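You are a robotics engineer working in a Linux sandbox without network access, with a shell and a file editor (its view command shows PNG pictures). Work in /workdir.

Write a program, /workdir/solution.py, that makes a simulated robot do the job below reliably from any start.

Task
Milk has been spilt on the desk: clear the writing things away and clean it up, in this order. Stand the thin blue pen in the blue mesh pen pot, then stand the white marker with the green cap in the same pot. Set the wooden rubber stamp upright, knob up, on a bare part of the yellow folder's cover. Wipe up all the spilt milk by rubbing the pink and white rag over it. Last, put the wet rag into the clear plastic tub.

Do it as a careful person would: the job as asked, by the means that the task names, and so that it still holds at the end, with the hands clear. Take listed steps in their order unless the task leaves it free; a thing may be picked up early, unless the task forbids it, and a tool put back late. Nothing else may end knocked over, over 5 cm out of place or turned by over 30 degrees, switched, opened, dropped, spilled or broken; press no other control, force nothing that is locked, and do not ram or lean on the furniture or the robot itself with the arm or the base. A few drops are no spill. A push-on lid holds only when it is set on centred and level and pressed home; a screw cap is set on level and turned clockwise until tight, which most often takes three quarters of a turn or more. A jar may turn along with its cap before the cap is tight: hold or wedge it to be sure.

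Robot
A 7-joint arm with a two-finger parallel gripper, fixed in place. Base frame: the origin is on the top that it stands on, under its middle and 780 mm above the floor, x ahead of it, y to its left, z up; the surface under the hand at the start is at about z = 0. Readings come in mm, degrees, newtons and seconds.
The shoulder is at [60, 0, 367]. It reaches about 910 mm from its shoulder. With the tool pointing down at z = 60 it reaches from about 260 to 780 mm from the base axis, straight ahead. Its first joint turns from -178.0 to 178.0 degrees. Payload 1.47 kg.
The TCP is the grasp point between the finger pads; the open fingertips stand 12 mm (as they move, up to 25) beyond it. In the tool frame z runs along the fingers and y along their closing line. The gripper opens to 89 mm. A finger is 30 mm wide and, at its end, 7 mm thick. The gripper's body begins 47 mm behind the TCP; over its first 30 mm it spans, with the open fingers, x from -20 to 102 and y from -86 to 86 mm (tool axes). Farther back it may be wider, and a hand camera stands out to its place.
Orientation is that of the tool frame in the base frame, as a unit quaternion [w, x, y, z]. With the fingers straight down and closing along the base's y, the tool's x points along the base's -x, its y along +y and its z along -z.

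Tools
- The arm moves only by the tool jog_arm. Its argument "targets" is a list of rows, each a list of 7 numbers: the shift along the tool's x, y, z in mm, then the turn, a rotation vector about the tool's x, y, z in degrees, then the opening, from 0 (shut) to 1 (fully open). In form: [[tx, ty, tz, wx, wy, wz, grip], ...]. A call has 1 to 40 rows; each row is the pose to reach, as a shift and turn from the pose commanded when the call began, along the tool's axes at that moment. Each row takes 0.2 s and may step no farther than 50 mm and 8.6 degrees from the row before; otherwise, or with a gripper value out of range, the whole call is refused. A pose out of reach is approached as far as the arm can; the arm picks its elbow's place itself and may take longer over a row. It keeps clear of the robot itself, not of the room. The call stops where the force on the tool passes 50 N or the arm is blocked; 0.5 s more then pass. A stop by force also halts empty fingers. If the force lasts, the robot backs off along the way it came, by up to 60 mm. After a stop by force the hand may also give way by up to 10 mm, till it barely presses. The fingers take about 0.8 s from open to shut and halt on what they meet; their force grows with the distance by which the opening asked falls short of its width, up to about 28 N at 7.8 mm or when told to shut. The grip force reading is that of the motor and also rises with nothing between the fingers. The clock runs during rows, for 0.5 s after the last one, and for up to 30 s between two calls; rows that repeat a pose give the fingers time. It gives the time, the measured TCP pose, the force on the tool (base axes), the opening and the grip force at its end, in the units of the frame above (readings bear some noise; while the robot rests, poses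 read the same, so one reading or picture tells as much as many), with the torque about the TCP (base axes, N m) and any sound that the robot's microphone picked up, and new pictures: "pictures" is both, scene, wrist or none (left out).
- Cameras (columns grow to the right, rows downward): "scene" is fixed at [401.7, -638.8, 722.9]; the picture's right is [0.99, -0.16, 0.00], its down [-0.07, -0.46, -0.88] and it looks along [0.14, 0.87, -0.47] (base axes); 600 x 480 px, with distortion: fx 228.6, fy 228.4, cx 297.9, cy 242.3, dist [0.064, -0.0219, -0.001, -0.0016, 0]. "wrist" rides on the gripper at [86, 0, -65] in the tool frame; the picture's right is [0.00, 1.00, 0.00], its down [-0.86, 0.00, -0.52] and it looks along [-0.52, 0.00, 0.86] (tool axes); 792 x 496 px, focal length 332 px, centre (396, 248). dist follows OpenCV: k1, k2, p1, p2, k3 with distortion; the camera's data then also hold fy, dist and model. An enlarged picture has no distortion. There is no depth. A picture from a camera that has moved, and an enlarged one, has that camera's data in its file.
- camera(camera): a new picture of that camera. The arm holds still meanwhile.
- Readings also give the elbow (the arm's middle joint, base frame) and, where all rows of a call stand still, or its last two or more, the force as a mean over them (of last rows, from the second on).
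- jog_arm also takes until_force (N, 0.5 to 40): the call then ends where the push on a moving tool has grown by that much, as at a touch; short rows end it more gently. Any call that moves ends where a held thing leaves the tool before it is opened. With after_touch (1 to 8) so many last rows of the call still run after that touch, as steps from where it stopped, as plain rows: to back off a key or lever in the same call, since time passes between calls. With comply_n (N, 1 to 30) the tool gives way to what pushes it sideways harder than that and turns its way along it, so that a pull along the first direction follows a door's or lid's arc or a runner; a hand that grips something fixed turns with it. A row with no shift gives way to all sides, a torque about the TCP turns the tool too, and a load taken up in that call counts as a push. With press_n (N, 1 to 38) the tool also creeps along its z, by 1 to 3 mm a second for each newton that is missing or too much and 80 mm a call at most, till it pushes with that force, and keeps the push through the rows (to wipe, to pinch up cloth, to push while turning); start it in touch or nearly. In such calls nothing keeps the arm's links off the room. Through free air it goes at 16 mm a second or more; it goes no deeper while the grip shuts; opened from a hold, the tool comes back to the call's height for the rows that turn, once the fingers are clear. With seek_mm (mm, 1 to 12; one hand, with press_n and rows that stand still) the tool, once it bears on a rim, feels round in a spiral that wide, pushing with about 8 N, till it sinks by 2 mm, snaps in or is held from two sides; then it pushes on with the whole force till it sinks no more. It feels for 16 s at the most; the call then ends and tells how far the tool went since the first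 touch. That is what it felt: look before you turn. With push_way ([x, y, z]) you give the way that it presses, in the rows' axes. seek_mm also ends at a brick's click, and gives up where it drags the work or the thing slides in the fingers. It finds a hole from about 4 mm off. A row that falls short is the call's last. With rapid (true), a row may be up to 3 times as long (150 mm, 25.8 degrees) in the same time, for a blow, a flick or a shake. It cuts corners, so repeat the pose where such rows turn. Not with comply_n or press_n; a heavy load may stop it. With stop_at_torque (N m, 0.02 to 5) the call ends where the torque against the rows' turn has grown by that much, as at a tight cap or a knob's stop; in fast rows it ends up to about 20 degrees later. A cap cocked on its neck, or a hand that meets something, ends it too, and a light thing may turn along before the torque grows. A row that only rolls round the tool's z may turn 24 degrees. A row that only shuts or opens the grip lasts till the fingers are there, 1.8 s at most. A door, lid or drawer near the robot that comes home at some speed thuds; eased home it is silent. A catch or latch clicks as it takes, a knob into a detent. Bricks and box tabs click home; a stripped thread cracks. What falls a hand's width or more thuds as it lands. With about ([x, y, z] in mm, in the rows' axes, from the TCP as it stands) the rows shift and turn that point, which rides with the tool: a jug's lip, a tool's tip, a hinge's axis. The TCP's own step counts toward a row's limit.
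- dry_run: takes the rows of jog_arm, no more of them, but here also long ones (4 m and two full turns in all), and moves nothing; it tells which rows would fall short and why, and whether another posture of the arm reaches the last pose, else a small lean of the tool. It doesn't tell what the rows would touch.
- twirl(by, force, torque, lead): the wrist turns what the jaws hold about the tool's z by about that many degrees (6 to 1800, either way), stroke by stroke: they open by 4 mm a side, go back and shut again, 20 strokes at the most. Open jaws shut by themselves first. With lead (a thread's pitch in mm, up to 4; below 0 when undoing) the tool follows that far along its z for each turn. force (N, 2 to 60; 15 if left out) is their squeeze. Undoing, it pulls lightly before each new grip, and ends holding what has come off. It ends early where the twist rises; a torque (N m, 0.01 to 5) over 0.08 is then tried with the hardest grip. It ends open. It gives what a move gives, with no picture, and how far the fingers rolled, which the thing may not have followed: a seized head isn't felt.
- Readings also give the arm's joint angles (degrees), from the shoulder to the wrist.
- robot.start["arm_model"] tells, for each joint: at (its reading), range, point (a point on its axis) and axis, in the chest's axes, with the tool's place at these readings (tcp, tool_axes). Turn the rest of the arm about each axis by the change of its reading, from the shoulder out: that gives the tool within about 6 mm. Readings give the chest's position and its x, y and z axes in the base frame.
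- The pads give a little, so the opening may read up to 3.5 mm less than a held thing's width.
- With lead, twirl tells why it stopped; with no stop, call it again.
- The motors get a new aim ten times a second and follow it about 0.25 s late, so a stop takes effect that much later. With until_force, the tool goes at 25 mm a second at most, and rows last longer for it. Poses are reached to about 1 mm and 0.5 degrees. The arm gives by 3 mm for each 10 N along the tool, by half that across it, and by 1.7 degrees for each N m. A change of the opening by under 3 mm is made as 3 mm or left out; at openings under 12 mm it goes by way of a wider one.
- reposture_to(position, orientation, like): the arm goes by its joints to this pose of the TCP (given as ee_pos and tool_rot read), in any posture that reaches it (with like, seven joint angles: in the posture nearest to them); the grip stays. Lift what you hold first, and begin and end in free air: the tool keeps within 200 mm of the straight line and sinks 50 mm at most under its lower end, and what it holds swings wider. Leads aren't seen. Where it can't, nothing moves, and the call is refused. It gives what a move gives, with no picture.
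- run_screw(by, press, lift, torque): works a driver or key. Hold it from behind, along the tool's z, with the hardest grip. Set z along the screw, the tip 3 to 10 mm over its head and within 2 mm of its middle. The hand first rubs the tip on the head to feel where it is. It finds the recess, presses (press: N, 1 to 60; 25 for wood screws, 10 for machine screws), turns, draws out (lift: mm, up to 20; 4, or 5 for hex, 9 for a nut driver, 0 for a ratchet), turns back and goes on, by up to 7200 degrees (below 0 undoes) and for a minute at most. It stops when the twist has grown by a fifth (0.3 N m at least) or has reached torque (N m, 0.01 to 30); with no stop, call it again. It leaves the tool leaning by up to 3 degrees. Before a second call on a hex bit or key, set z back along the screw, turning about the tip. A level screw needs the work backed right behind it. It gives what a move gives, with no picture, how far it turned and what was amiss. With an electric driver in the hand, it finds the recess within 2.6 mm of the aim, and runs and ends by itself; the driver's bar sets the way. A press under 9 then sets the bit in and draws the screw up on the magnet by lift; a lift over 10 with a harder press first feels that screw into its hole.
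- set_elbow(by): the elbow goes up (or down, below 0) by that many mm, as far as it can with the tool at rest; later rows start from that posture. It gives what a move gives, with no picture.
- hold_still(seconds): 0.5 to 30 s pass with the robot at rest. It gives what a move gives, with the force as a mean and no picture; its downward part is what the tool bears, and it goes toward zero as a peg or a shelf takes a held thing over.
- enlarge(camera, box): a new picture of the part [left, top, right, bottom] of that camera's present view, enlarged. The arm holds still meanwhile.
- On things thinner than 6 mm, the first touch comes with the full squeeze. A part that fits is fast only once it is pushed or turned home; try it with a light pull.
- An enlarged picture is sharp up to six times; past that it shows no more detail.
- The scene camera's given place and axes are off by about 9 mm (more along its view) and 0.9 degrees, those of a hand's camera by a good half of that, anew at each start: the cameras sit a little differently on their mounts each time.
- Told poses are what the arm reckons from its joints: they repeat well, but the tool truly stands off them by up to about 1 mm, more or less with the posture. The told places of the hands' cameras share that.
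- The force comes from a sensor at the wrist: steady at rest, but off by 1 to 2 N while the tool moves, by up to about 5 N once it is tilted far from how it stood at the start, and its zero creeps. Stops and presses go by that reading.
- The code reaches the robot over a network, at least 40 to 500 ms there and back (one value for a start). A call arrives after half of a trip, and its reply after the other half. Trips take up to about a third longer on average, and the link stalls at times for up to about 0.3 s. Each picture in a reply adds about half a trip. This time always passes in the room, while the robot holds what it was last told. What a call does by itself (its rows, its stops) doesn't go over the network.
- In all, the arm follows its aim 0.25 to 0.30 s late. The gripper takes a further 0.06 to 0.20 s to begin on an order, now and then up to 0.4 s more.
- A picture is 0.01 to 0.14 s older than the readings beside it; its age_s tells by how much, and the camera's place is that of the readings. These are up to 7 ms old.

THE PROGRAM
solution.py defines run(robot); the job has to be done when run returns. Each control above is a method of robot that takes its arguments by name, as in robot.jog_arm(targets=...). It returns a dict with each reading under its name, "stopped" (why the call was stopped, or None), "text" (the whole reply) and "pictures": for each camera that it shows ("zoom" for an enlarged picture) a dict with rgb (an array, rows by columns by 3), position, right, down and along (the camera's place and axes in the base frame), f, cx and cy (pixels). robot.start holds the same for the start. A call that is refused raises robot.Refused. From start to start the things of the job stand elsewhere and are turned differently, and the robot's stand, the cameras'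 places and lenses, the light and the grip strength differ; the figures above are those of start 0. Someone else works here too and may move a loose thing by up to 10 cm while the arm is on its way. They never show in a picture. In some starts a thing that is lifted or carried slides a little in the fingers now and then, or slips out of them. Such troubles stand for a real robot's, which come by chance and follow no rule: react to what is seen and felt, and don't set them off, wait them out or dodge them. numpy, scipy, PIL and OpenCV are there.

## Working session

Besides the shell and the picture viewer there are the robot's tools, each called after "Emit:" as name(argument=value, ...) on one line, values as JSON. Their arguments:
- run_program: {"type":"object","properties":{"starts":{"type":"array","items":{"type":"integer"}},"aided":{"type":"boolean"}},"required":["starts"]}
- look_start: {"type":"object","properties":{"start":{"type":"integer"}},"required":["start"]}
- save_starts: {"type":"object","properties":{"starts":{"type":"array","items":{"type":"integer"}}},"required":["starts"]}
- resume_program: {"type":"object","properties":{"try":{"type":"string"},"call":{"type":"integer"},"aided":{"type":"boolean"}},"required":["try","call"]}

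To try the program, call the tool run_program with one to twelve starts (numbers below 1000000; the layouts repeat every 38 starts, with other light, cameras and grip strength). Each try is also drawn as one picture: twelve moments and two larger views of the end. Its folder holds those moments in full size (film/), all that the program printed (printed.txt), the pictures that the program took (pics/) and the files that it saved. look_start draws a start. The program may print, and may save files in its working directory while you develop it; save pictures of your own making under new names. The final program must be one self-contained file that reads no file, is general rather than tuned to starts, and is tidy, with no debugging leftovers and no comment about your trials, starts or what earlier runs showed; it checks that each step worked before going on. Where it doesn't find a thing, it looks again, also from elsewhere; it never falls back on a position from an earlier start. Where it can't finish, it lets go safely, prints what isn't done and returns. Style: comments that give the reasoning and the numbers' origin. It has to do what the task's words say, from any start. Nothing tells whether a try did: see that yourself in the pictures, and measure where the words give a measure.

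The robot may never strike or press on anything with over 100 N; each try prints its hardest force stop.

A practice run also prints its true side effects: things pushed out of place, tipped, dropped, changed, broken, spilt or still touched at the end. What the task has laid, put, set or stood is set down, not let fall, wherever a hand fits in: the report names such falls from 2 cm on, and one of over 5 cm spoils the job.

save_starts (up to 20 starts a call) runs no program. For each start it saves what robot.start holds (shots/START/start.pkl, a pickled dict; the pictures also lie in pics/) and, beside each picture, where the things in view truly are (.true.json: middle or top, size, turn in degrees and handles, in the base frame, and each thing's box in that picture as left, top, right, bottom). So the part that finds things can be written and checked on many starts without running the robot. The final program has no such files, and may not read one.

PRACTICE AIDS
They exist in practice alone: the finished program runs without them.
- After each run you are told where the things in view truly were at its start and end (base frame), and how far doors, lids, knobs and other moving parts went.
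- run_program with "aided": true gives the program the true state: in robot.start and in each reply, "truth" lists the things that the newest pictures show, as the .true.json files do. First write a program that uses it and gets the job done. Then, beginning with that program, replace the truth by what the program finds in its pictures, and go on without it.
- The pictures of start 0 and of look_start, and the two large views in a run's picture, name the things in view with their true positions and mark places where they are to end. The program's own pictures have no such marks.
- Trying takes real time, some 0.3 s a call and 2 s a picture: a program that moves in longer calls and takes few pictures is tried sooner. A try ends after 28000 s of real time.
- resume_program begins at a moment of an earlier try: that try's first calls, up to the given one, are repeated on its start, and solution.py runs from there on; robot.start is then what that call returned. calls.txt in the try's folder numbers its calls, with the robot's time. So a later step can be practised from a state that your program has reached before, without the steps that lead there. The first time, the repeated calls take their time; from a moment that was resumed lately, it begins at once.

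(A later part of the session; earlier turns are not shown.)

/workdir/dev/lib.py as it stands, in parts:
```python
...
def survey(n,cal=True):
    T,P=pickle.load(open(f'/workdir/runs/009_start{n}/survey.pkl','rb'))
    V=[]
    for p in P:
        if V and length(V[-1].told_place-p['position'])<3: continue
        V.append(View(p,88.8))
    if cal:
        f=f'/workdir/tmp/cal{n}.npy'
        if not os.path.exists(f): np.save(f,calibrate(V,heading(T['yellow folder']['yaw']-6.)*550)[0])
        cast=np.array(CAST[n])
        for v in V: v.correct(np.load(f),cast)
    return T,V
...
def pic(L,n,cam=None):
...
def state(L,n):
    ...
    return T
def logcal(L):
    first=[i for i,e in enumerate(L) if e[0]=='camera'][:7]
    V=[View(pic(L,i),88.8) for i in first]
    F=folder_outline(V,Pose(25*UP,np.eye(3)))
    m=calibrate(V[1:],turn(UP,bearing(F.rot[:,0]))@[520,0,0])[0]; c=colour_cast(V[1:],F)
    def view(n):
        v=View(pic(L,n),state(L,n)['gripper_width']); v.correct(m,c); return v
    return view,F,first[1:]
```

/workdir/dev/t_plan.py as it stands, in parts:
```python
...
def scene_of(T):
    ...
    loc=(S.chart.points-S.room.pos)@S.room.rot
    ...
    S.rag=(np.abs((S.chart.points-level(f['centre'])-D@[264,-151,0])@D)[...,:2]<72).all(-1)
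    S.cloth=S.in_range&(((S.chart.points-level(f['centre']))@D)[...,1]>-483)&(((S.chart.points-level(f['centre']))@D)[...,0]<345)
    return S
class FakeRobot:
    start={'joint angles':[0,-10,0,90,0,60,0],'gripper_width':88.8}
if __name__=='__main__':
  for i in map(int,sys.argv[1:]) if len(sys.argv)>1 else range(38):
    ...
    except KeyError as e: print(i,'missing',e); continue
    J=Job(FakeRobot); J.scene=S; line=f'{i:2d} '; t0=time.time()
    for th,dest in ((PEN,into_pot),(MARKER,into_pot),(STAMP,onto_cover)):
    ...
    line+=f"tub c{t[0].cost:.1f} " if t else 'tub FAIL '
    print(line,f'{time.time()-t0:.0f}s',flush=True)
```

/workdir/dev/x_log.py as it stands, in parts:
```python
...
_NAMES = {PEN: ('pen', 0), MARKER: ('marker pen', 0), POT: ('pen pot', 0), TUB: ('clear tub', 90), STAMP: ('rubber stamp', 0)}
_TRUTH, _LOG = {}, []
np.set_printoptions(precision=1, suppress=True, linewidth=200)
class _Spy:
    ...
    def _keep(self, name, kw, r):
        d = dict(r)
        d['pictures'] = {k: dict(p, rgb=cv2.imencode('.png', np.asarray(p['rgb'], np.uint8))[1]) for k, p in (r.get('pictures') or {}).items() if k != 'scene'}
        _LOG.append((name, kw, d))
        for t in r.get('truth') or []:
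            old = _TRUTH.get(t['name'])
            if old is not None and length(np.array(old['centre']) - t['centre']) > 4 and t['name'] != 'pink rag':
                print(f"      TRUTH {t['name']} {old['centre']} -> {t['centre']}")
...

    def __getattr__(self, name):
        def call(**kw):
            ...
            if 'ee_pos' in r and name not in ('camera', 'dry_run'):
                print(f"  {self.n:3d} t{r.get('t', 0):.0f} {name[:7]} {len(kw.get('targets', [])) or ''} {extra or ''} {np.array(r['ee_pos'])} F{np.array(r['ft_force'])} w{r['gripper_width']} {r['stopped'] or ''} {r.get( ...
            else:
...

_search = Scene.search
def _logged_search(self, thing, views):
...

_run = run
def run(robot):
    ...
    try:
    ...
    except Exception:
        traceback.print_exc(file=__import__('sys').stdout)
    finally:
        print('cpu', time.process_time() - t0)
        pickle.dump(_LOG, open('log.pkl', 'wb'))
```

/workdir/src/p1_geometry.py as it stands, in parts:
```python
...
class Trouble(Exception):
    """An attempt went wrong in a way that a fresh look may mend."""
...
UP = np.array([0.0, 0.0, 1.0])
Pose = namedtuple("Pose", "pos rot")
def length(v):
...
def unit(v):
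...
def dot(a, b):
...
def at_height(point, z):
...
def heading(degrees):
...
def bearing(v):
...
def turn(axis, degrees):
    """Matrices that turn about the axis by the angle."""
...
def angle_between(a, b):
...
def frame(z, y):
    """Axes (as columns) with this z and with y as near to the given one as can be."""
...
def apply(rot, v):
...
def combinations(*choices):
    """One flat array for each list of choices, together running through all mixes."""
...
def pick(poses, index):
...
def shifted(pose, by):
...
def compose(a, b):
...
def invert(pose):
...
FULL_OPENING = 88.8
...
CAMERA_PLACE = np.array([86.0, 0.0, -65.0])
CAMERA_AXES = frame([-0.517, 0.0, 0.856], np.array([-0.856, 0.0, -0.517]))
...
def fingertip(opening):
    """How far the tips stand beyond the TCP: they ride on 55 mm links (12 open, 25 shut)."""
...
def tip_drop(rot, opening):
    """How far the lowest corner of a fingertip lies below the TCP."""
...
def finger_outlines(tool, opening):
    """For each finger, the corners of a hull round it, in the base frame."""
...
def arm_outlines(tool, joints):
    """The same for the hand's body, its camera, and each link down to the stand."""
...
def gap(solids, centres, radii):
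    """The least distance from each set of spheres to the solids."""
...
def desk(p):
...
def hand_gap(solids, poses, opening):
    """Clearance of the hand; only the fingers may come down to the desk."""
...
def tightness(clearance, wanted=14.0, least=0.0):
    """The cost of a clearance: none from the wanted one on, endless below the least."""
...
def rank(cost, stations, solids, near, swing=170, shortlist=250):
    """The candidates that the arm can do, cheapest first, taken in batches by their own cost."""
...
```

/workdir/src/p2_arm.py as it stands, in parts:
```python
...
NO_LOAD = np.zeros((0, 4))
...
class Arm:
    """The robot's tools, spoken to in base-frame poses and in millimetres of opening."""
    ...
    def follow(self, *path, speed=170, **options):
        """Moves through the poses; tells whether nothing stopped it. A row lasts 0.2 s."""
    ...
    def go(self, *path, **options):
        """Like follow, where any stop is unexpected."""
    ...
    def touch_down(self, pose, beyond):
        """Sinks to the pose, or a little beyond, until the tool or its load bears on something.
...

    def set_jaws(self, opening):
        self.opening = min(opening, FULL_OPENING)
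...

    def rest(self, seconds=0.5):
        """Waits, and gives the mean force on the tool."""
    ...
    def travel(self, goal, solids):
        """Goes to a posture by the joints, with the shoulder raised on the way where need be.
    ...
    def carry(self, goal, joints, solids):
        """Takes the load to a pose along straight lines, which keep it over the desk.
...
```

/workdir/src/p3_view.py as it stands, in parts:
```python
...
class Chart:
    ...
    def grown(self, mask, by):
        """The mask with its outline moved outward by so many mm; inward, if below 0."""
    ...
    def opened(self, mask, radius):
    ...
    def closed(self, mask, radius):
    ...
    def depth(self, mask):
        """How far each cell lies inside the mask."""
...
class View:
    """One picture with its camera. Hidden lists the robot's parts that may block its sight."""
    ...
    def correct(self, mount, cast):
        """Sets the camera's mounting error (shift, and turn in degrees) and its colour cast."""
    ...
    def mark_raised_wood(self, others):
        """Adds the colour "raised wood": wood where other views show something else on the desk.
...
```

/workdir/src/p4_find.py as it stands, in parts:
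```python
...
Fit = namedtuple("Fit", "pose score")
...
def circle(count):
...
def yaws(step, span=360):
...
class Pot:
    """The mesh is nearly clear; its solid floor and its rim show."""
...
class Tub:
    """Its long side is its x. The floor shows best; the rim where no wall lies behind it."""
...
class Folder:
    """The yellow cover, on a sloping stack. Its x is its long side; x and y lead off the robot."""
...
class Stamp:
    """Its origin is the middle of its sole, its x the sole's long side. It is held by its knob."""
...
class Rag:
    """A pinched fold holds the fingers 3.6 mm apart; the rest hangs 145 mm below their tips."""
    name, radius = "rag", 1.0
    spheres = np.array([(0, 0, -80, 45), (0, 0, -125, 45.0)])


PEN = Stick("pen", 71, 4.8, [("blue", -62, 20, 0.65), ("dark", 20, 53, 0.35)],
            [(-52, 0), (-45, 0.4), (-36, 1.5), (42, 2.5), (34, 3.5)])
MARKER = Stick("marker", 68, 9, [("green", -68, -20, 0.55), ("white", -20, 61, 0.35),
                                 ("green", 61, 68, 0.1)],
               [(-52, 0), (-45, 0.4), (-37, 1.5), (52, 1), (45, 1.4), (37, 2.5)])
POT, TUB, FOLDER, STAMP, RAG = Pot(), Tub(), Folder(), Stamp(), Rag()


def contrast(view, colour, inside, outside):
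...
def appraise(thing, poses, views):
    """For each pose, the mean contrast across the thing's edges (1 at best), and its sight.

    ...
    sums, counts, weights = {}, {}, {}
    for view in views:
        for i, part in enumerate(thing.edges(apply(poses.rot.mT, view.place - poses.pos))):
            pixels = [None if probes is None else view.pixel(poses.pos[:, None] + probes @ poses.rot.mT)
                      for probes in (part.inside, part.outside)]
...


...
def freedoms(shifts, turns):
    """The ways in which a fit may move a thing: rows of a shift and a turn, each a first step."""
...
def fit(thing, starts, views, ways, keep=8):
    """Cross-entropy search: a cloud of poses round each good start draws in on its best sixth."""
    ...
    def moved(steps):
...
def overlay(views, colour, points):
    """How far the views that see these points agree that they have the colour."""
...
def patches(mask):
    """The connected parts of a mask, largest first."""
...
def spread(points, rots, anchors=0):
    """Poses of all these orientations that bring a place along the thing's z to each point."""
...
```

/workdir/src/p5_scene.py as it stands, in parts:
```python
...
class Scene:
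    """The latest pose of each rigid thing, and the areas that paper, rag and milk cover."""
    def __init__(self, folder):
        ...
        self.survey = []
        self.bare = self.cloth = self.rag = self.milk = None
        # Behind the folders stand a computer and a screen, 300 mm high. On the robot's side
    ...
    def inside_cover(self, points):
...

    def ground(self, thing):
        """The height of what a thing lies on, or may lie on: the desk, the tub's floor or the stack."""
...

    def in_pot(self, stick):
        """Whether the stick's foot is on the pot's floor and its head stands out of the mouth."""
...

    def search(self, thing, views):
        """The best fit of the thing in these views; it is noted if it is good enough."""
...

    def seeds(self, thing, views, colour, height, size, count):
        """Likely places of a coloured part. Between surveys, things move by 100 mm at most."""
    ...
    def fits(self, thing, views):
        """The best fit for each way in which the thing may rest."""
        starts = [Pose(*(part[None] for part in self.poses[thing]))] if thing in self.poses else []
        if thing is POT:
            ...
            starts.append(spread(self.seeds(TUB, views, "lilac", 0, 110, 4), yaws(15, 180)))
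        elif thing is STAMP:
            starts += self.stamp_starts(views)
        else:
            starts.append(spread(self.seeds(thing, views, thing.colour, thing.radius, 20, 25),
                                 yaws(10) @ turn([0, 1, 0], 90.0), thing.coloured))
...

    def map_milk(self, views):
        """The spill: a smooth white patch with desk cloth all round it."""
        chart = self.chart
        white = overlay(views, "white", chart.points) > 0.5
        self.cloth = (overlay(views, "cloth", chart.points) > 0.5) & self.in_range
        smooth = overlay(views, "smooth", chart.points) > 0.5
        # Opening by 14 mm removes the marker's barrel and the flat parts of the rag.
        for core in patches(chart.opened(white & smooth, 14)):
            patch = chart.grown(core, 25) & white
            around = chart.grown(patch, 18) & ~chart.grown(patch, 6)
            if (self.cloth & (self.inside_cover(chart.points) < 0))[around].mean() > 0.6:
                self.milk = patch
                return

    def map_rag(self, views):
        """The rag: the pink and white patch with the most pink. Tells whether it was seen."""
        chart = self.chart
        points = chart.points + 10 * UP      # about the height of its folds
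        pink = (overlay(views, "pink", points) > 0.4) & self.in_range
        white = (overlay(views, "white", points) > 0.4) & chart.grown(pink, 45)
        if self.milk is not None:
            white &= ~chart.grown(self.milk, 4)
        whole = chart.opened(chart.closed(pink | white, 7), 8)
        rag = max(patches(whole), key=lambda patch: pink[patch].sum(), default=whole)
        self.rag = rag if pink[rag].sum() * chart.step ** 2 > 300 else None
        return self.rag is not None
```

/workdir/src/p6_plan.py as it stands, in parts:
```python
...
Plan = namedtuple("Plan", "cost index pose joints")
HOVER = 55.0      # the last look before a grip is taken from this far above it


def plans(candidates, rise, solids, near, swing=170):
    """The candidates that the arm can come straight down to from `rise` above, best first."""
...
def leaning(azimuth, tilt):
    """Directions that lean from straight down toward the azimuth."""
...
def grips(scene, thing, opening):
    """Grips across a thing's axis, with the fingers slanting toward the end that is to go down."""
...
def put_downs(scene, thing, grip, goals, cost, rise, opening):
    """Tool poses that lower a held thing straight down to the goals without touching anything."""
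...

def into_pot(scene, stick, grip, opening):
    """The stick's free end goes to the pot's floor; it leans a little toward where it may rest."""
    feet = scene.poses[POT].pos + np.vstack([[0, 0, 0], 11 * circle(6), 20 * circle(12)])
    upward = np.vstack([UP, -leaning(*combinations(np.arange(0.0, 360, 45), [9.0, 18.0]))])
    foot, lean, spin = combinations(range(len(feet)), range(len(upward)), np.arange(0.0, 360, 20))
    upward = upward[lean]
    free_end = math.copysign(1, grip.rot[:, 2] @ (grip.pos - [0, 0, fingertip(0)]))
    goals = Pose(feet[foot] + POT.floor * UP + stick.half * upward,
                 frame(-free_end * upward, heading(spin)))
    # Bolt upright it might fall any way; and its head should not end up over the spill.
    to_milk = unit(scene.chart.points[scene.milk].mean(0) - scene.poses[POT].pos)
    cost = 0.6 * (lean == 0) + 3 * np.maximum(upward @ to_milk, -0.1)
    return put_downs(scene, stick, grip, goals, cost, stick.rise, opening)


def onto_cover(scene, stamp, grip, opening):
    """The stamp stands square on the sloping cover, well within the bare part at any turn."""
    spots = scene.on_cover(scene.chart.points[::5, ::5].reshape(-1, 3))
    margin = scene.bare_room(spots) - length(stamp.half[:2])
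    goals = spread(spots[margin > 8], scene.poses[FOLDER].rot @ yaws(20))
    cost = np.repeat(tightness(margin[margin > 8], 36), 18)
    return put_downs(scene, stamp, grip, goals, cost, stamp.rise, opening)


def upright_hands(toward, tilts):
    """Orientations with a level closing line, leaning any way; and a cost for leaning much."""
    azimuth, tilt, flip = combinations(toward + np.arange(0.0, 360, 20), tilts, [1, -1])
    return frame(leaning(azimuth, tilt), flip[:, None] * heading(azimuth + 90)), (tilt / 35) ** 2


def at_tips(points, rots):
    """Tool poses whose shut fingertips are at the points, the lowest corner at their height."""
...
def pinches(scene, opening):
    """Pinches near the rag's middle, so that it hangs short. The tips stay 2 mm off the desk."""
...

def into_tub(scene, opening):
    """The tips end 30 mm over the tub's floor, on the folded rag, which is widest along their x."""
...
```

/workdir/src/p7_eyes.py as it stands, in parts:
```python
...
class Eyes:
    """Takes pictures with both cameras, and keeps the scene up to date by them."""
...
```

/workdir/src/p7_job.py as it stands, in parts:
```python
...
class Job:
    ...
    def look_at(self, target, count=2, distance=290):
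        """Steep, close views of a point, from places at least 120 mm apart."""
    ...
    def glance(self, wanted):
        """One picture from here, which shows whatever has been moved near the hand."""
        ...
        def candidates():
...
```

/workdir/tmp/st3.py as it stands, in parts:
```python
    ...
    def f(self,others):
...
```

```bash
cd /workdir && mkdir -p bak && cp -r src bak/src01 && python3 - <<'EOF'
def sub(path, old, new, count=1):
    s=open(path).read()
    assert old in s, (path, old[:60])
    open(path,'w').write(s.replace(old,new,count))
def cut(path, begin, end, new):
    s=open(path).read(); a=s.index(begin); b=s.index(end,a) if end else len(s)
    open(path,'w').write(s[:a]+new+s[b:])

sub('src/p4_find.py','''POT, TUB, FOLDER, STAMP, RAG = Pot(), Tub(), Folder(), Stamp(), Rag()
''','''POT, TUB, FOLDER, STAMP, RAG = Pot(), Tub(), Folder(), Stamp(), Rag()
RIGID = (POT, TUB, PEN, MARKER, STAMP)      # the pot first: the sticks are also sought in it
''')
P='src/p5_scene.py'
sub(P,'self.bare = self.cloth = self.rag = self.milk = None','self.bare = self.top = self.rag = self.milk = None')
cut(P,'    def ground(self, thing):','    def in_pot','''    def free_spots(self):
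        """Places all over the desk, and how far each lies from its edge, the spill and all things."""
        room = self.chart.depth(self.top if self.milk is None else self.top & ~self.milk)[::6, ::6]
        spots = self.chart.points[::6, ::6][room > 0]
        return spots, np.minimum(room[room > 0], gap(self.solids(), spots[:, None] + 10 * UP, 0))

    def ground(self, thing):
        """The height of what a thing lies on."""
        centres = compose(self.poses[thing], Pose(thing.spheres[:, :3], np.eye(3))).pos
        return max((centres[:, 2] - thing.spheres[:, 3]).min(), 0.0)

''')
cut(P,'    def search(self, thing, views):','    def seeds','''    def best_fit(self, thing, views):
        return max(self.fits(thing, views), key=lambda each: each.score, default=Fit(None, 0.0))

    def search(self, thing, views):
        """Notes the thing's best fit in these views, if it is good enough; tells whether it is."""
        best = self.best_fit(thing, views)
        if best.score > thing.sure:
            self.note(thing, best.pose)
        return best.score > thing.sure

    def review(self, thing, views):
        """Follows a thing that has moved. False only if it is missing where it should show.

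        A glance is less exact than a survey, so a known pose stays unless it is clearly beaten.
        """
        (old,), (sight,) = appraise(thing, pick(self.poses[thing], None), views)
        if old > thing.sure + 0.1:
            return True
        best, hidden = self.best_fit(thing, views), sight < 0.6
        if best.score > max(old + 0.12, thing.sure + 0.17 * hidden):
            self.note(thing, best.pose)
        return best.score > thing.sure or hidden

    def note(self, thing, pose):
        """What stands in the pot moves with it."""
        if thing is POT and POT in self.poses:
            for stick in (PEN, MARKER):
                if stick in self.poses and self.in_pot(stick):
                    self.poses[stick] = shifted(self.poses[stick], pose.pos - self.poses[POT].pos)
        self.poses[thing] = pose

''')
sub(P,'starts = [Pose(*(part[None] for part in self.poses[thing]))] if thing in self.poses else []','starts = [pick(self.poses[thing], None)] if thing in self.poses else []')
cut(P,'    def map_milk',None,'''    def map_milk(self, views):
        """The desk's top, and the spill: a smooth white patch with desk cloth all round it."""
        chart = self.chart
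        white = overlay(views, "white", chart.points) > 0.5
        cloth = (overlay(views, "cloth", chart.points) > 0.5) & self.in_range
        self.top = ndimage.binary_fill_holes(
            patches(chart.closed(cloth | (self.inside_cover(chart.points) > -50), 25))[0])
        smooth = overlay(views, "smooth", chart.points) > 0.5
        # Opening by 14 mm removes the marker's barrel and the flat parts of the rag.
        for core in patches(chart.opened(white & smooth, 14)):
            patch = chart.grown(core, 25) & white
            around = chart.grown(patch, 18) & ~chart.grown(patch, 6)
            if (cloth & (self.inside_cover(chart.points) < 0))[around].mean() > 0.6:
                self.milk = patch
                return

    def rag_area(self, views, height):
        """The pink and white patch with the most pink, as it shows at a height; or None."""
        chart = self.chart
        points = chart.points + height * UP
        pink = (overlay(views, "pink", points) > 0.4) & self.in_range
        white = (overlay(views, "white", points) > 0.4) & chart.grown(pink, 45)
        if self.milk is not None:
            white &= ~chart.grown(self.milk, 4)
        whole = chart.opened(chart.closed(pink | white, 7), 8)
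        rag = max(patches(whole), key=lambda patch: pink[patch].sum(), default=whole)
        return rag if pink[rag].sum() * chart.step ** 2 > 300 else None

    def map_rag(self, views):
        self.rag = self.rag_area(views, 10)      # about the height of its folds

    def rag_has_moved(self, views):
        """Whether the desk's cloth now shows where the rag lay."""
        return overlay(views, "cloth", self.chart.points[self.rag] + 10 * UP).mean() > 0.4
''')

P='src/p6_plan.py'
cut(P,'def into_pot','def onto_cover','''def into_pot(scene, stick, grip, opening):
    """The stick's free end goes to the pot's floor; it leans a little toward where it may rest."""
    offsets = np.vstack([[0, 0, 0], 11 * circle(8), 21 * circle(12)])
    foot, azimuth, tilt, spin = combinations(range(len(offsets)), np.arange(0.0, 360, 45),
                                             [5.0, 12.0, 19.0], np.arange(0.0, 360, 20))
    upward = -leaning(azimuth + 180, tilt)
    free_end = math.copysign(1, grip.rot[:, 2] @ (grip.pos - [0, 0, fingertip(0)]))
    goals = Pose(scene.poses[POT].pos + offsets[foot] + POT.floor * UP + stick.half * upward,
                 frame(-free_end * upward, heading(spin)))
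    # Leaning on the near rim, it leaves room for the next; its head should not overhang the spill.
    to_milk = unit(scene.chart.points[scene.milk].mean(0) - scene.poses[POT].pos)
    cost = 0.08 * np.abs(11 - dot(offsets[foot], heading(azimuth))[:, 0]) \\
        + 0.7 * np.maximum(heading(azimuth) @ to_milk, 0)
    return put_downs(scene, stick, grip, goals, cost, stick.rise, opening)


def aside(scene, thing, grip, opening):
    """A thing lies or stands on the freest part of the desk, with both fingers equally low."""
    spots, room = scene.free_spots()
    spots = spots[np.argsort(-room)[:24:4]]
    if thing is STAMP:
        goals = spread(spots, yaws(30))
    else:
        lying = yaws(30)[:, None] @ turn([0, 1, 0], 90.0) @ yaws(15)
        goals = spread(spots + thing.radius * UP, lying.reshape(-1, 3, 3))
    tools = goals.rot @ grip.rot.T
    cost = 10 * np.abs(tools[:, 2, 1]) + 3 * (1 + tools[:, 2, 2])
    return put_downs(scene, thing, grip, goals, cost, thing.rise, opening)


''')
sub(P,'def into_tub(','''def zigzag(points, angle):
    """Strokes at the angle that cover the points. They lie 22 mm apart: a finger is 30 wide."""
    axes = turn(UP, angle)
    along, across = (points @ axes)[:, :2].T
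    path = []
    for number, y in enumerate(np.linspace(across.min() + 5, across.max() - 5,
                                           2 + int(np.ptp(across) / 22))):
        xs = along[np.abs(across - y) < 11]
        if len(xs):
            stroke = np.linspace(xs.min(), xs.max(), 2 + int(np.ptp(xs) / 22))[::(-1) ** number]
            path += [(x, y, 0) for x in stroke]
    return np.array(path) @ axes.T


def drawn_in(points, middle, rot, solids):
    """The points, each moved toward the middle until a wiping hand there is clear of all things."""
    tried = middle + (points - middle)[:, None] * np.linspace(1, 0, 15)[:, None]
    clearance = hand_gap(solids, at_tips(tried + 2 * UP, rot), 0.0)
    enough = clearance >= np.minimum(RAG_ROOM, clearance.max(1, keepdims=True))
    return tried[np.arange(len(points)), enough.argmax(1)]


def wiping_hand(scene, area, near):
    """The hand's best orientation for an area, a landing spot beside it, and the posture there.

    The rag lands on the bare desk: it is to be rubbed over the milk, not laid on it.
    """
    solids, points = scene.solids(), scene.chart.points[area]
    middle = points.mean(0)
    outline = points[np.argmax(points @ circle(12).T, 0)]
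    spots, room = scene.free_spots()
    way = middle + (spots - middle)[:, None] * np.linspace(0, 1, 8)[:, None]
    landing = spots[np.argmin(tightness(room, 75) + length(spots - middle) / 100
                              + tightness(gap(solids, way + 10 * UP, 0), 50))]
    rots, cost = upright_hands(bearing(middle), [5.0, 20.0, 30.0, 40.0, 50.0])
    passed = np.vstack([outline, np.linspace(middle, landing, 5)]) + 2 * UP
    clearance = hand_gap(solids, at_tips(passed, rots[:, None]), 0.0)
    cost = cost + (np.maximum(RAG_ROOM - clearance[:, :12], 0) / 10).mean(1) * 4 \\
        + tightness(clearance[:, 12:].min(1), RAG_ROOM, 4)
    stations = [at_tips(point, rots) for point in (landing + RAG.rise * UP, landing, *outline[::2])]
    for option in rank(cost, stations, solids, near)[:1]:
        return rots[option.index], landing, option.joints
    raise Trouble("the spill can't be reached")


def into_tub(''')
sub(P,'''HOVER = 55.0      # the last look before a grip is taken from this far above it
''','''HOVER = 55.0      # the hand comes down to a grip from this far above it
RAG_ROOM = 22.0   # kept between a wiping hand and other things, for the bunched rag
''')
sub('src/p4_find.py','''    name, radius = "rag", 1.0
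''','''    name, radius, rise = "rag", 1.0, 185.0
''')
EOF
rm src/p7_job.py; cat > src/p8_job.py <<'EOF'


# ----------------------------------------------------------------------------------
# The job
# ----------------------------------------------------------------------------------

class Job:
    def __init__(self, robot):
        self.robot, self.arm = robot, Arm(robot)
        self.eyes = Eyes(robot, self.arm)
        self.stale = True       # whether the desk has to be surveyed before going on
        self.held = None        # the thing in the fingers, and its pose in tool axes
        self.grip = None
        self.rounds = 0         # how often the rag has been over the spill
        self.wiped = False

    @property
    def scene(self):
        return self.eyes.scene

    def review(self, point, wanted=None):
        """Glances for whatever has been moved meanwhile; the wanted thing must not be missing."""
        scene, views = self.scene, self.eyes.glance(point)
        for thing in RIGID:
            if thing in scene.poses and not scene.review(thing, views) and thing is wanted:
                raise Trouble(f"the {thing.name} is no longer where it was")
        return views

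    def need(self, *things):
        for thing in things:
            if thing not in self.scene.poses and thing is not self.held:
                raise Trouble(f"the {thing.name} is nowhere to be seen")
        if self.scene.milk is None:
            raise Trouble("no spilt milk is to be seen")

    # Holding

    def hold(self, thing, grip):
        """Notes what is held. Shutting has drawn its axis into the plane between the pads."""
        axis = grip.rot[:, 2] * [1, 0, 1]
        self.held, self.grip = thing, Pose(grip.pos * [1, 0, 1], frame(axis, grip.rot[:, 1]))
        self.arm.load = np.column_stack([self.grip.pos + thing.spheres[:, :3] @ self.grip.rot.T,
                                         thing.spheres[:, 3]])

    def still_holds(self):
        """The pads give up to 3.5 mm, and a clip or a slanting hold adds a few."""
        return self.held.radius < self.arm.width < 2 * self.held.radius + 14

    def check_held(self):
        if not self.still_holds():
            raise Trouble(f"the {self.held.name} isn't in the fingers")

    def let_go(self, opening):
        self.arm.set_jaws(opening)
        self.held, self.arm.load, self.arm.limp = None, NO_LOAD, False

    def measure_grip(self, views):
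        """Sees whether the held thing has swung about the closing line, or slid, between the pads."""
        thing, tool = self.held, self.arm.pose
        if thing is STAMP:
            for view in views:
                view.mark_raised_wood(self.scene.survey)
        # The cameras' remaining errors are taken up by small shifts, and prove no change.
        unchanged = fit(thing, pick(compose(tool, self.grip), None), views,
                        freedoms(0.7 * tool.rot.T, [0.7 * tool.rot[:, 0]]))
        reach = 24 if thing is STAMP else 90
        swing, along = combinations(np.arange(-75.0, 76, 3), np.arange(-reach, reach + 1, 4))
        pads, turns = (fingertip(0) - 8) * UP, turn([0, 1, 0], swing)
        starts = Pose(pads + apply(turns, self.grip.pos + np.outer(along, self.grip.rot[:, 2]) - pads),
                      turns @ self.grip.rot)
        found = fit(thing, compose(tool, starts), views,
                    freedoms([[2], [0.7], [2]] * tool.rot.T, [2 * tool.rot[:, 1]]))
        if found.score > max(thing.sure, unchanged.score + 0.08):
            self.hold(thing, compose(invert(tool), found.pose))

    # Pen, marker and stamp

    def choose_grip(self, thing, destination):
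        """The grip that is best for both taking the thing and putting it down; and its opening."""
        scene, choices = self.scene, []
        for margin, cost in ((22, 0.0), (13, 1.5)):
            opening = 2 * thing.radius + margin
            options = plans(grips(scene, thing, opening), HOVER, scene.solids(), self.arm.joints)
            for plan in options[:3]:
                grip = compose(invert(plan.pose), scene.poses[thing])
                ends = plans(destination(scene, thing, grip, opening), thing.rise, scene.solids(),
                             plan.joints, 90)
                if ends:
                    choices.append((cost + plan.cost + 0.5 * ends[0].cost, plan, opening))
            if choices and min(choice[0] for choice in choices) < 5:
                break
        if not choices:
            raise Trouble(f"the {thing.name} can't be reached")
        return min(choices, key=lambda choice: choice[0])[1:]

    def still_good(self, plan, candidates):
        """The plan's pose as a fresh look has it; None if that is blocked now or far off."""
        if plan.index >= len(candidates.cost):
            return None
        pose = pick(candidates.poses, plan.index)
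        same = length(pose.pos - plan.pose.pos) < 20 and np.trace(pose.rot.T @ plan.pose.rot) > 2.93
        return pose if same and candidates.cost[plan.index] < plan.cost + 3 else None

    def reach_round(self, thing, destination):
        """Brings the open fingers round the thing; False if it turns out to have moved."""
        arm, scene = self.arm, self.scene
        plan, opening = self.choose_grip(thing, destination)
        arm.set_jaws(opening)
        if not arm.travel(plan.joints, scene.solids()):
            raise Trouble(f"there is no way to the {thing.name}")
        self.review(plan.pose.pos, thing)
        pose, aimed_at = self.still_good(plan, grips(scene, thing, opening)), scene.poses[thing]
        if pose is None:
            return False
        arm.go(shifted(pose, HOVER * UP))
        lies_low = pose.pos[2] - tip_drop(pose.rot, opening) < scene.ground(thing) + 1.5
        if arm.touch_down(pose, 3 if lies_low else 0) > 5:
            raise Trouble(f"the fingers met something over the {thing.name}")
        self.review(pose.pos)
        if length(scene.poses[thing].pos - aimed_at.pos) > 12:
            arm.go(shifted(pose, HOVER * UP), speed=90)
            return False
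        scene.poses[thing] = aimed_at
        return True

    def take(self, thing, destination):
        arm = self.arm
        if not any(self.reach_round(thing, destination) for _ in range(4)):
            raise Trouble(f"the {thing.name} isn't seen to lie still")
        arm.set_jaws(0)
        self.hold(thing, compose(invert(arm.pose), self.scene.poses.pop(thing)))
        self.check_held()
        arm.go(shifted(arm.pose, HOVER * UP), speed=90)
        self.check_held()
        self.measure_grip(self.review(arm.pose.pos))

    def bring_over(self, destination, target, opening):
        """Carries the held thing over its place; gives the pose to sink to, or None to try anew."""
        arm, scene, thing = self.arm, self.scene, self.held
        options = plans(destination(scene, thing, self.grip, opening), thing.rise, scene.solids(),
                        arm.joints, 90)
        if not options and destination is not aside:
            self.put(aside)
        if not options:
            raise Trouble(f"the {thing.name} can't be put down as it was held")
        plan = options[0]
        if not arm.carry(shifted(plan.pose, thing.rise * UP), plan.joints, scene.solids()):
            raise Trouble(f"there is no way to carry the {thing.name}")
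        self.check_held()
        self.measure_grip(self.review(plan.pose.pos, target))
        return self.still_good(plan, destination(scene, thing, self.grip, opening))

    def put(self, destination, target=None):
        arm, scene, thing = self.arm, self.scene, self.held
        opening = 2 * thing.radius + 20
        pose = next(filter(None, (self.bring_over(destination, target, opening) for _ in range(4))), None)
        if pose is None:
            raise Trouble(f"the {thing.name} doesn't come to rest over its place")
        arm.go(shifted(pose, thing.rise * UP))
        if arm.touch_down(pose, 12) > 12:
            raise Trouble(f"the {thing.name} met something on its way down")
        self.check_held()
        if target is not None:
            aimed_at = scene.poses[target].pos
            self.review(aimed_at + 60 * UP, target)
            if length(scene.poses[target].pos - aimed_at) > 15:
                raise Trouble(f"the {target.name} has moved away")
        expected = compose(arm.pose, self.grip)
        self.let_go(opening)
        scene.poses[thing] = expected
        arm.go(shifted(arm.pose, 70 * UP), speed=70)
        arm.set_jaws(FULL_OPENING)

    def place(self, thing, destination, target, arrived):
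        """Takes a thing to its place, unless it is there already, and looks whether it stays."""
        scene = self.scene
        if self.held is None:
            if arrived(thing):
                return
            self.take(thing, destination)
        self.put(destination, target)
        views = self.eyes.look_at(at_height(scene.poses[thing].pos, 60))
        seen = [each for each in (target, thing) if each and views and scene.search(each, views)]
        if thing not in seen or not arrived(thing):
            raise Trouble(f"the {thing.name} isn't seen where it belongs")

    def stand_pen(self):
        self.need(PEN, POT)
        self.place(PEN, into_pot, POT, self.scene.in_pot)

    def stand_marker(self):
        self.need(MARKER, POT)
        self.place(MARKER, into_pot, POT, self.scene.in_pot)

    def set_stamp(self):
        self.need(STAMP)
        self.place(STAMP, onto_cover, None, self.scene.on_bare_cover)

    # Rag and milk

    def pinch_rag(self):
        """Gathers a fold between the fingers and lifts the rag until it hangs free."""
        arm, scene, opening = self.arm, self.scene, 70.0
        if scene.rag is None:
            raise Trouble("the rag is nowhere to be seen")
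        options = plans(pinches(scene, opening), HOVER, scene.solids(), arm.joints)
        arm.set_jaws(opening)
        if not options or not arm.travel(options[0].joints, scene.solids()):
            raise Trouble("the rag can't be reached")
        pose = options[0].pose
        for height in (HOVER, 0):
            arm.follow(shifted(pose, height * UP), until_force=12)
            if scene.rag_has_moved(self.review(pose.pos)):
                raise Trouble("the rag is no longer where it was")
        arm.set_jaws(0)
        self.held, arm.load, arm.limp = RAG, RAG.spheres, True
        self.check_held()
        arm.go(shifted(arm.pose, RAG.rise * UP), speed=90)
        self.check_held()

    def rub(self, area, angles):
        """Lands the rag beside the area, and rubs it over in zigzags at each of the angles."""
        arm, scene = self.arm, self.scene
        rot, landing, joints = wiping_hand(scene, area, arm.joints)
        points = scene.chart.points[area]
        if not arm.carry(at_tips(landing + RAG.rise * UP, rot), joints, scene.solids()):
            raise Trouble("there is no way to the spill")
        arm.go(at_tips(landing + 40 * UP, rot), speed=60)
        arm.touch_down(at_tips(landing + 4 * UP, rot), 3)
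        for angle in angles:
            self.check_held()
            self.review(points.mean(0))
            path = drawn_in(zigzag(points, angle), points.mean(0), rot, scene.solids())
            arm.wipe(at_tips(path, rot))
            self.rounds += 1
        arm.go(shifted(arm.pose, RAG.rise * UP), speed=90)
        self.check_held()

    def wipe_milk(self):
        """Rubs crosswise over the spill, which spreads by some 20 mm once it is touched."""
        scene = self.scene
        if self.wiped:
            return
        self.need()
        if self.held is None:
            self.pinch_rag()
        area = scene.chart.grown(scene.milk, 20) & scene.top
        toward = bearing(scene.chart.points[area].mean(0))
        self.rub(area, [toward, toward + 90])
        self.leftover_milk()
        self.wiped = True

    def leftover_milk(self):
        pass

    def stow_rag(self):
        arm, scene, opening = self.arm, self.scene, 40.0
        self.need(TUB)
        if self.held is None:
            self.pinch_rag()
        for _ in range(4):
            options = plans(into_tub(scene, opening), RAG.rise, scene.solids(), arm.joints)
            if not options or not arm.carry(shifted(options[0].pose, RAG.rise * UP),
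                                            options[0].joints, scene.solids()):
                raise Trouble("there is no way to the tub")
            self.review(scene.poses[TUB].pos + 60 * UP, TUB)
            pose = self.still_good(options[0], into_tub(scene, opening))
            if pose is not None:
                break
        else:
            raise Trouble("the tub isn't seen to stand still")
        self.check_held()
        arm.go(shifted(pose, RAG.rise * UP))
        arm.go(shifted(pose, 60 * UP), speed=50)
        arm.follow(pose, until_force=6)
        self.review(scene.poses[TUB].pos + 30 * UP)
        self.let_go(opening)
        arm.go(shifted(arm.pose, 110 * UP), speed=60)
        arm.set_jaws(FULL_OPENING)
        self.eyes.look_at(scene.poses[TUB].pos + 30 * UP)
EOF
cat > src/p9_run.py <<'EOF'

    # Mending what went wrong

    def recover(self):
        """Gets the hand up and clear, with whatever it truly holds, ready for a fresh survey."""
        arm = self.arm
        self.stale = True
        if self.held is not None and not self.still_holds():
            self.let_go(max(arm.width + 15, 25))
        rise = 220 - arm.pose.pos[2]
        if rise > 0:
            arm.follow(shifted(arm.pose, rise * UP), speed=90)
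        if self.held is None:
            arm.set_jaws(FULL_OPENING)

    def persist(self, step, attempts=ATTEMPTS):
        """Tries a step until it has been seen to work; tells whether it did."""
        for _ in range(attempts):
            try:
                if self.stale:
                    self.eyes.survey(self.held)
                    self.stale = False
                step()
                return True
            except (Trouble, self.robot.Refused) as trouble:
                print(f"Trying again: {trouble}")
                self.recover()
        return False

    def set_aside(self):
        """Empties the hand onto the free desk."""
        if self.held is RAG:
            spots, room = self.scene.free_spots()
        elif self.held is not None:
            self.put(aside)


def run(robot):
    job = Job(robot)
    steps = [("stand the pen in the pot", job.stand_pen),
             ("stand the marker in the pot", job.stand_marker),
             ("set the stamp on the folder", job.set_stamp),
             ("wipe up the milk", job.wipe_milk),
             ("put the rag into the tub", job.stow_rag)]
    for number, (_, step) in enumerate(steps):
        if not job.persist(step):
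            job.persist(job.set_aside)
            print("Not done: " + "; ".join(words for words, _ in steps[number:]))
            return
    print("The job is done.")
EOF
sed -i 's/attempts=ATTEMPTS/attempts=3/' src/p9_run.py
python3 - <<'EOF'
s=open('/workdir/src/p2_arm.py').read()
s=s.replace('''    def set_jaws(self, opening):''','''    def wipe(self, poses, force=6.0):
        """Slides through the poses at 110 mm/s, while the robot keeps pressing down."""
        for begin in range(0, len(poses.pos), 25):
            part, here = pick(poses, slice(begin, begin + 25)), self.pose
            self.go(*(Pose(at_height(pos, here.pos[2]), rot) for pos, rot in zip(*part)), speed=125,
                    press_n=force, push_way=(-UP @ here.rot).tolist())

    def set_jaws(self, opening):''')
open('/workdir/src/p2_arm.py','w').write(s)
s=open('/workdir/dev/x_log.py').read()
a=s.index('_search = Scene.search'); b=s.index('_run = run')
s=s[:a]+'''def _centre(thing, pose):
    return pose.pos + {POT: 49, TUB: 30, STAMP: 39}.get(thing, 0) * pose.rot[:, 2]

_best = Scene.best_fit
def _logged_best(self, thing, views):
    t0 = time.process_time()
    best = _best(self, thing, views)
    t = _TRUTH.get(_NAMES[thing][0])
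    text = ''
    if best.pose is not None:
        centre = _centre(thing, best.pose)
        text = f"at {centre} z{np.round(best.pose.rot[:, 2], 2).tolist()}" + (f" err {centre - t['centre']}" if t else '')
    print(f"      fit {thing.name} {len(views)}v {best.score:.2f} {text} {time.process_time() - t0:.1f}s")
    return best
Scene.best_fit = _logged_best

_review = Scene.review
def _logged_review(self, thing, views):
    before = self.poses[thing]
    each = [appraise(thing, pick(before, None), [v]) for v in views] if thing is not STAMP else []
    out = _review(self, thing, views)
    (old,), (sight,) = appraise(thing, pick(before, None), views)
    print(f"      review {thing.name} old {old:.2f} sight {sight:.2f} {[(round(float(a[0]), 2), round(float(b[0]), 2)) for a, b in each]} {'' if out else 'MISSING'} {'CHANGED %.0f' % length(self.poses[thing].pos - before.pos) if self.poses[thing] is not before else ''}")
    return out
Scene.review = _logged_review

_measure = Job.measure_grip
def _logged_measure(self, views):
    before = self.grip
    _measure(self, views)
    thing, tool = self.held, self.arm.pose
    t = _TRUTH.get(_NAMES[thing][0])
    each = [appraise(thing, pick(compose(tool, self.grip), None), [v]) for v in views]
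    print(f"      grip {thing.name} {_centre(thing, self.grip)} z{np.round(self.grip.rot[:, 2], 2).tolist()} {[(round(float(a[0]), 2), round(float(b[0]), 2)) for a, b in each]}" + (f" truth {(t['centre'] - tool.pos) @ tool.rot}" if t else '') + (f' REGRIP from {_centre(thing, before)}' if before is not self.grip else ''))
Job.measure_grip = _logged_measure

_right = Eyes.set_right
def _logged_right(self, camera, views, mount, cast, agreeing):
    print('      calibration', camera, np.round(mount, 2).tolist(), np.round(cast.astype(float), 2).tolist(), agreeing)
    _right(self, camera, views, mount, cast, agreeing)
Eyes.set_right = _logged_right

for _class, _names in ((Eyes, ['survey']), (Job, ['take', 'put', 'choose_grip', 'recover', 'pinch_rag', 'rub', 'stow_rag', 'leftover_milk', 'set_aside'])):
    for _name in _names:
        def _wrap(f, _name=_name):
            def g(self, *a, **k):
                print(f"== {_name} {' '.join(getattr(x, 'name', '') for x in a)}")
                out = f(self, *a, **k)
                if _name == 'survey':
                    area = lambda m: None if m is None else f'{self.scene.chart.points[m].mean(0)} {m.sum() * 6.25:.0f}'
                    print('      milk', area(self.scene.milk), 'rag', area(self.scene.rag))
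                if _name == 'choose_grip':
                    print(f"      cost {out[0].cost:.1f} opening {out[1]} tilt {angle_between(out[0].pose.rot[:, 2], -UP):.0f} joints {np.round(out[0].joints)}")
                return out
            return g
        setattr(_class, _name, _wrap(getattr(_class, _name)))

'''+s[b:]
s=s.replace("""_LOG.append((name, kw, d))""","""_LOG.append((name, kw, d))""").replace("if k != 'scene'}","}")
s=s.replace("""        print('cpu', time.process_time() - t0)
""","""        print('cpu', time.process_time() - t0)
""")
# keep the reply short: the full log goes to a file, only the key lines to the console
s=s.replace("_TRUTH, _LOG = {}, []","""_TRUTH, _LOG, _LINES, _print = {}, [], [], print
def print(*a, **k):
    line = ' '.join(map(str, a))
    _LINES.append(line)
    if line[:3] in ('Try', 'Not', 'The', 'Tra'):
        _print(line[:150])
""").replace("traceback.print_exc(file=__import__('sys').stdout)","print(traceback.format_exc()); _print(traceback.format_exc()[-600:])").replace("        pickle.dump(_LOG","        open('log.txt', 'w').write('\\n'.join(_LINES) + '\\n')\n        pickle.dump(_LOG")
s=s.replace("and t['name'] != 'pink rag':","and t['name'] in ('pen', 'pen pot', 'marker pen', 'clear tub', 'rubber stamp', 'yellow folder'):")
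s=s.replace("{r['stopped'] or ''}","{(r['stopped'] or '')[:90]}")
open('/workdir/dev/x_log.py','w').write(s)
s=open('/workdir/src/p5_scene.py').read()
s=s.replace('''        (old,), (sight,) = appraise(thing, pick(self.poses[thing], None), views)
''','''        self.prepare(thing, views)
        (old,), (sight,) = appraise(thing, pick(self.poses[thing], None), views)
''')
s=s.replace('''        for view in views:
            view.mark_raised_wood(self.survey)
        folder, starts''','''        self.prepare(STAMP, views)
        folder, starts''')
s=s.replace('''    def best_fit(self''','''    def prepare(self, thing, views):
        for view in views:
            if thing is STAMP and "raised wood" not in view.maps:
                view.mark_raised_wood(self.survey)

    def best_fit(self''')
open('/workdir/src/p5_scene.py','w').write(s)
s=open('/workdir/src/p8_job.py').read()
s=s.replace('''        if thing is STAMP:
            for view in views:
                view.mark_raised_wood(self.scene.survey)
''','''        self.scene.prepare(thing, views)
''')
open('/workdir/src/p8_job.py','w').write(s)
s=open('/workdir/dev/lib.py').read()
a=s.index('def logcal')
s=s[:a]+'''class _Arm(Arm):
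    def __init__(s,r): s.reply=r
def rawview(L,n):
    a=_Arm(state(L,n)); hid=finger_outlines(a.pose,a.width)
    return View(pic(L,n),hid+(arm_outlines(a.pose,a.joints) if L[n][1]['camera']=='scene' else []))
def logcal(L,prefix):
    import re
    txt=open(sorted(glob.glob(f'/workdir/runs/{prefix}'))[-1]+'/log.txt').read(); E={}
    for cam,m,c in re.findall(r'calibration (\\w+) (\\[.*?\\]) (\\[.*?\\])',txt): E[cam]=np.array(eval(m)),np.array(eval(c))
    def view(n):
        v=rawview(L,n); v.correct(*E[L[n][1]['camera']]); return v
    return view
'''
s=s.replace("V.append(View(p,88.8))","R=np.stack([p[k] for k in ('right','down','along')],-1)@CAMERA_AXES.T; V.append(View(p,finger_outlines(Pose(p['position']-R@CAMERA_PLACE,R),88.8)))")
open('/workdir/dev/lib.py','w').write(s)
s=open('/workdir/dev/t_plan.py').read()
s=s.replace("S.cloth=","S.top=").replace("class FakeRobot:\n","class FakeRobot:\n    camera=lambda camera:{'pictures':{'scene':None}}\n").replace("J.scene=S;","J.eyes.scene=S;")
s=s.replace("    print(line,","""    try:
        area=S.chart.grown(S.milk,20); rot,land,q=wiping_hand(S,area,J.arm.joints); pts=S.chart.points[area]; z=zigzag(pts,0.); d=drawn_in(z,pts.mean(0),rot,S.solids())
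        line+=f"wipe t{angle_between(rot[:,2],-UP):.0f} az{bearing(rot[:,2])-bearing(pts.mean(0)):.0f} {'U' if rot[2,0]>0 else 'D'} in{length(z-d).max():.0f} land{(land-pts.mean(0))[:2]}"
    except Trouble as e: line+='wipe FAIL'
    print(line,""")
open('/workdir/dev/t_plan.py','w').write(s)
EOF
dev/build.sh dev/x_log.py && python3 dev/t_plan.py 0 12 20 23
```

```text
2054 solution.py
 0 pen c2.9+2.4 o32 t30 s0 U dq88 | mar c0.2+4.8 o40 t31 s10 D dq109 | sta c0.1+0.5 o53 t30 s0 D dq64 | rag c1.9 t30 tub c0.2 wipe t40 az0 U in0 land[-129.72   -4.15] 13s
12 pen c0.4+1.1 o32 t20 s0 U dq72 | mar c1.7+5.0 o40 t10 s10 U dq76 | sta c0.1+0.8 o53 t30 s0 D dq80 | rag c1.9 t30 tub c0.3 wipe FAIL 13s
20 pen c3.8+1.3 o23 t31 s10 D dq83 | mar c2.1+4.7 o40 t30 s0 U dq102 | sta c0.1+0.6 o53 t30 s0 D dq66 | rag c0.6 t20 tub c0.3 wipe t20 az-20 U in90 land[-99.72  85.85] 12s
23 pen c3.4+2.6 o32 t10 s0 U dq64 | mar c1.3+4.6 o40 t20 s0 D dq86 | sta c1.5+0.9 o53 t30 s0 D dq83 | rag c0.6 t20 tub c0.6 wipe t30 az-40 U in64 land[-99.72  85.85] 14s
```

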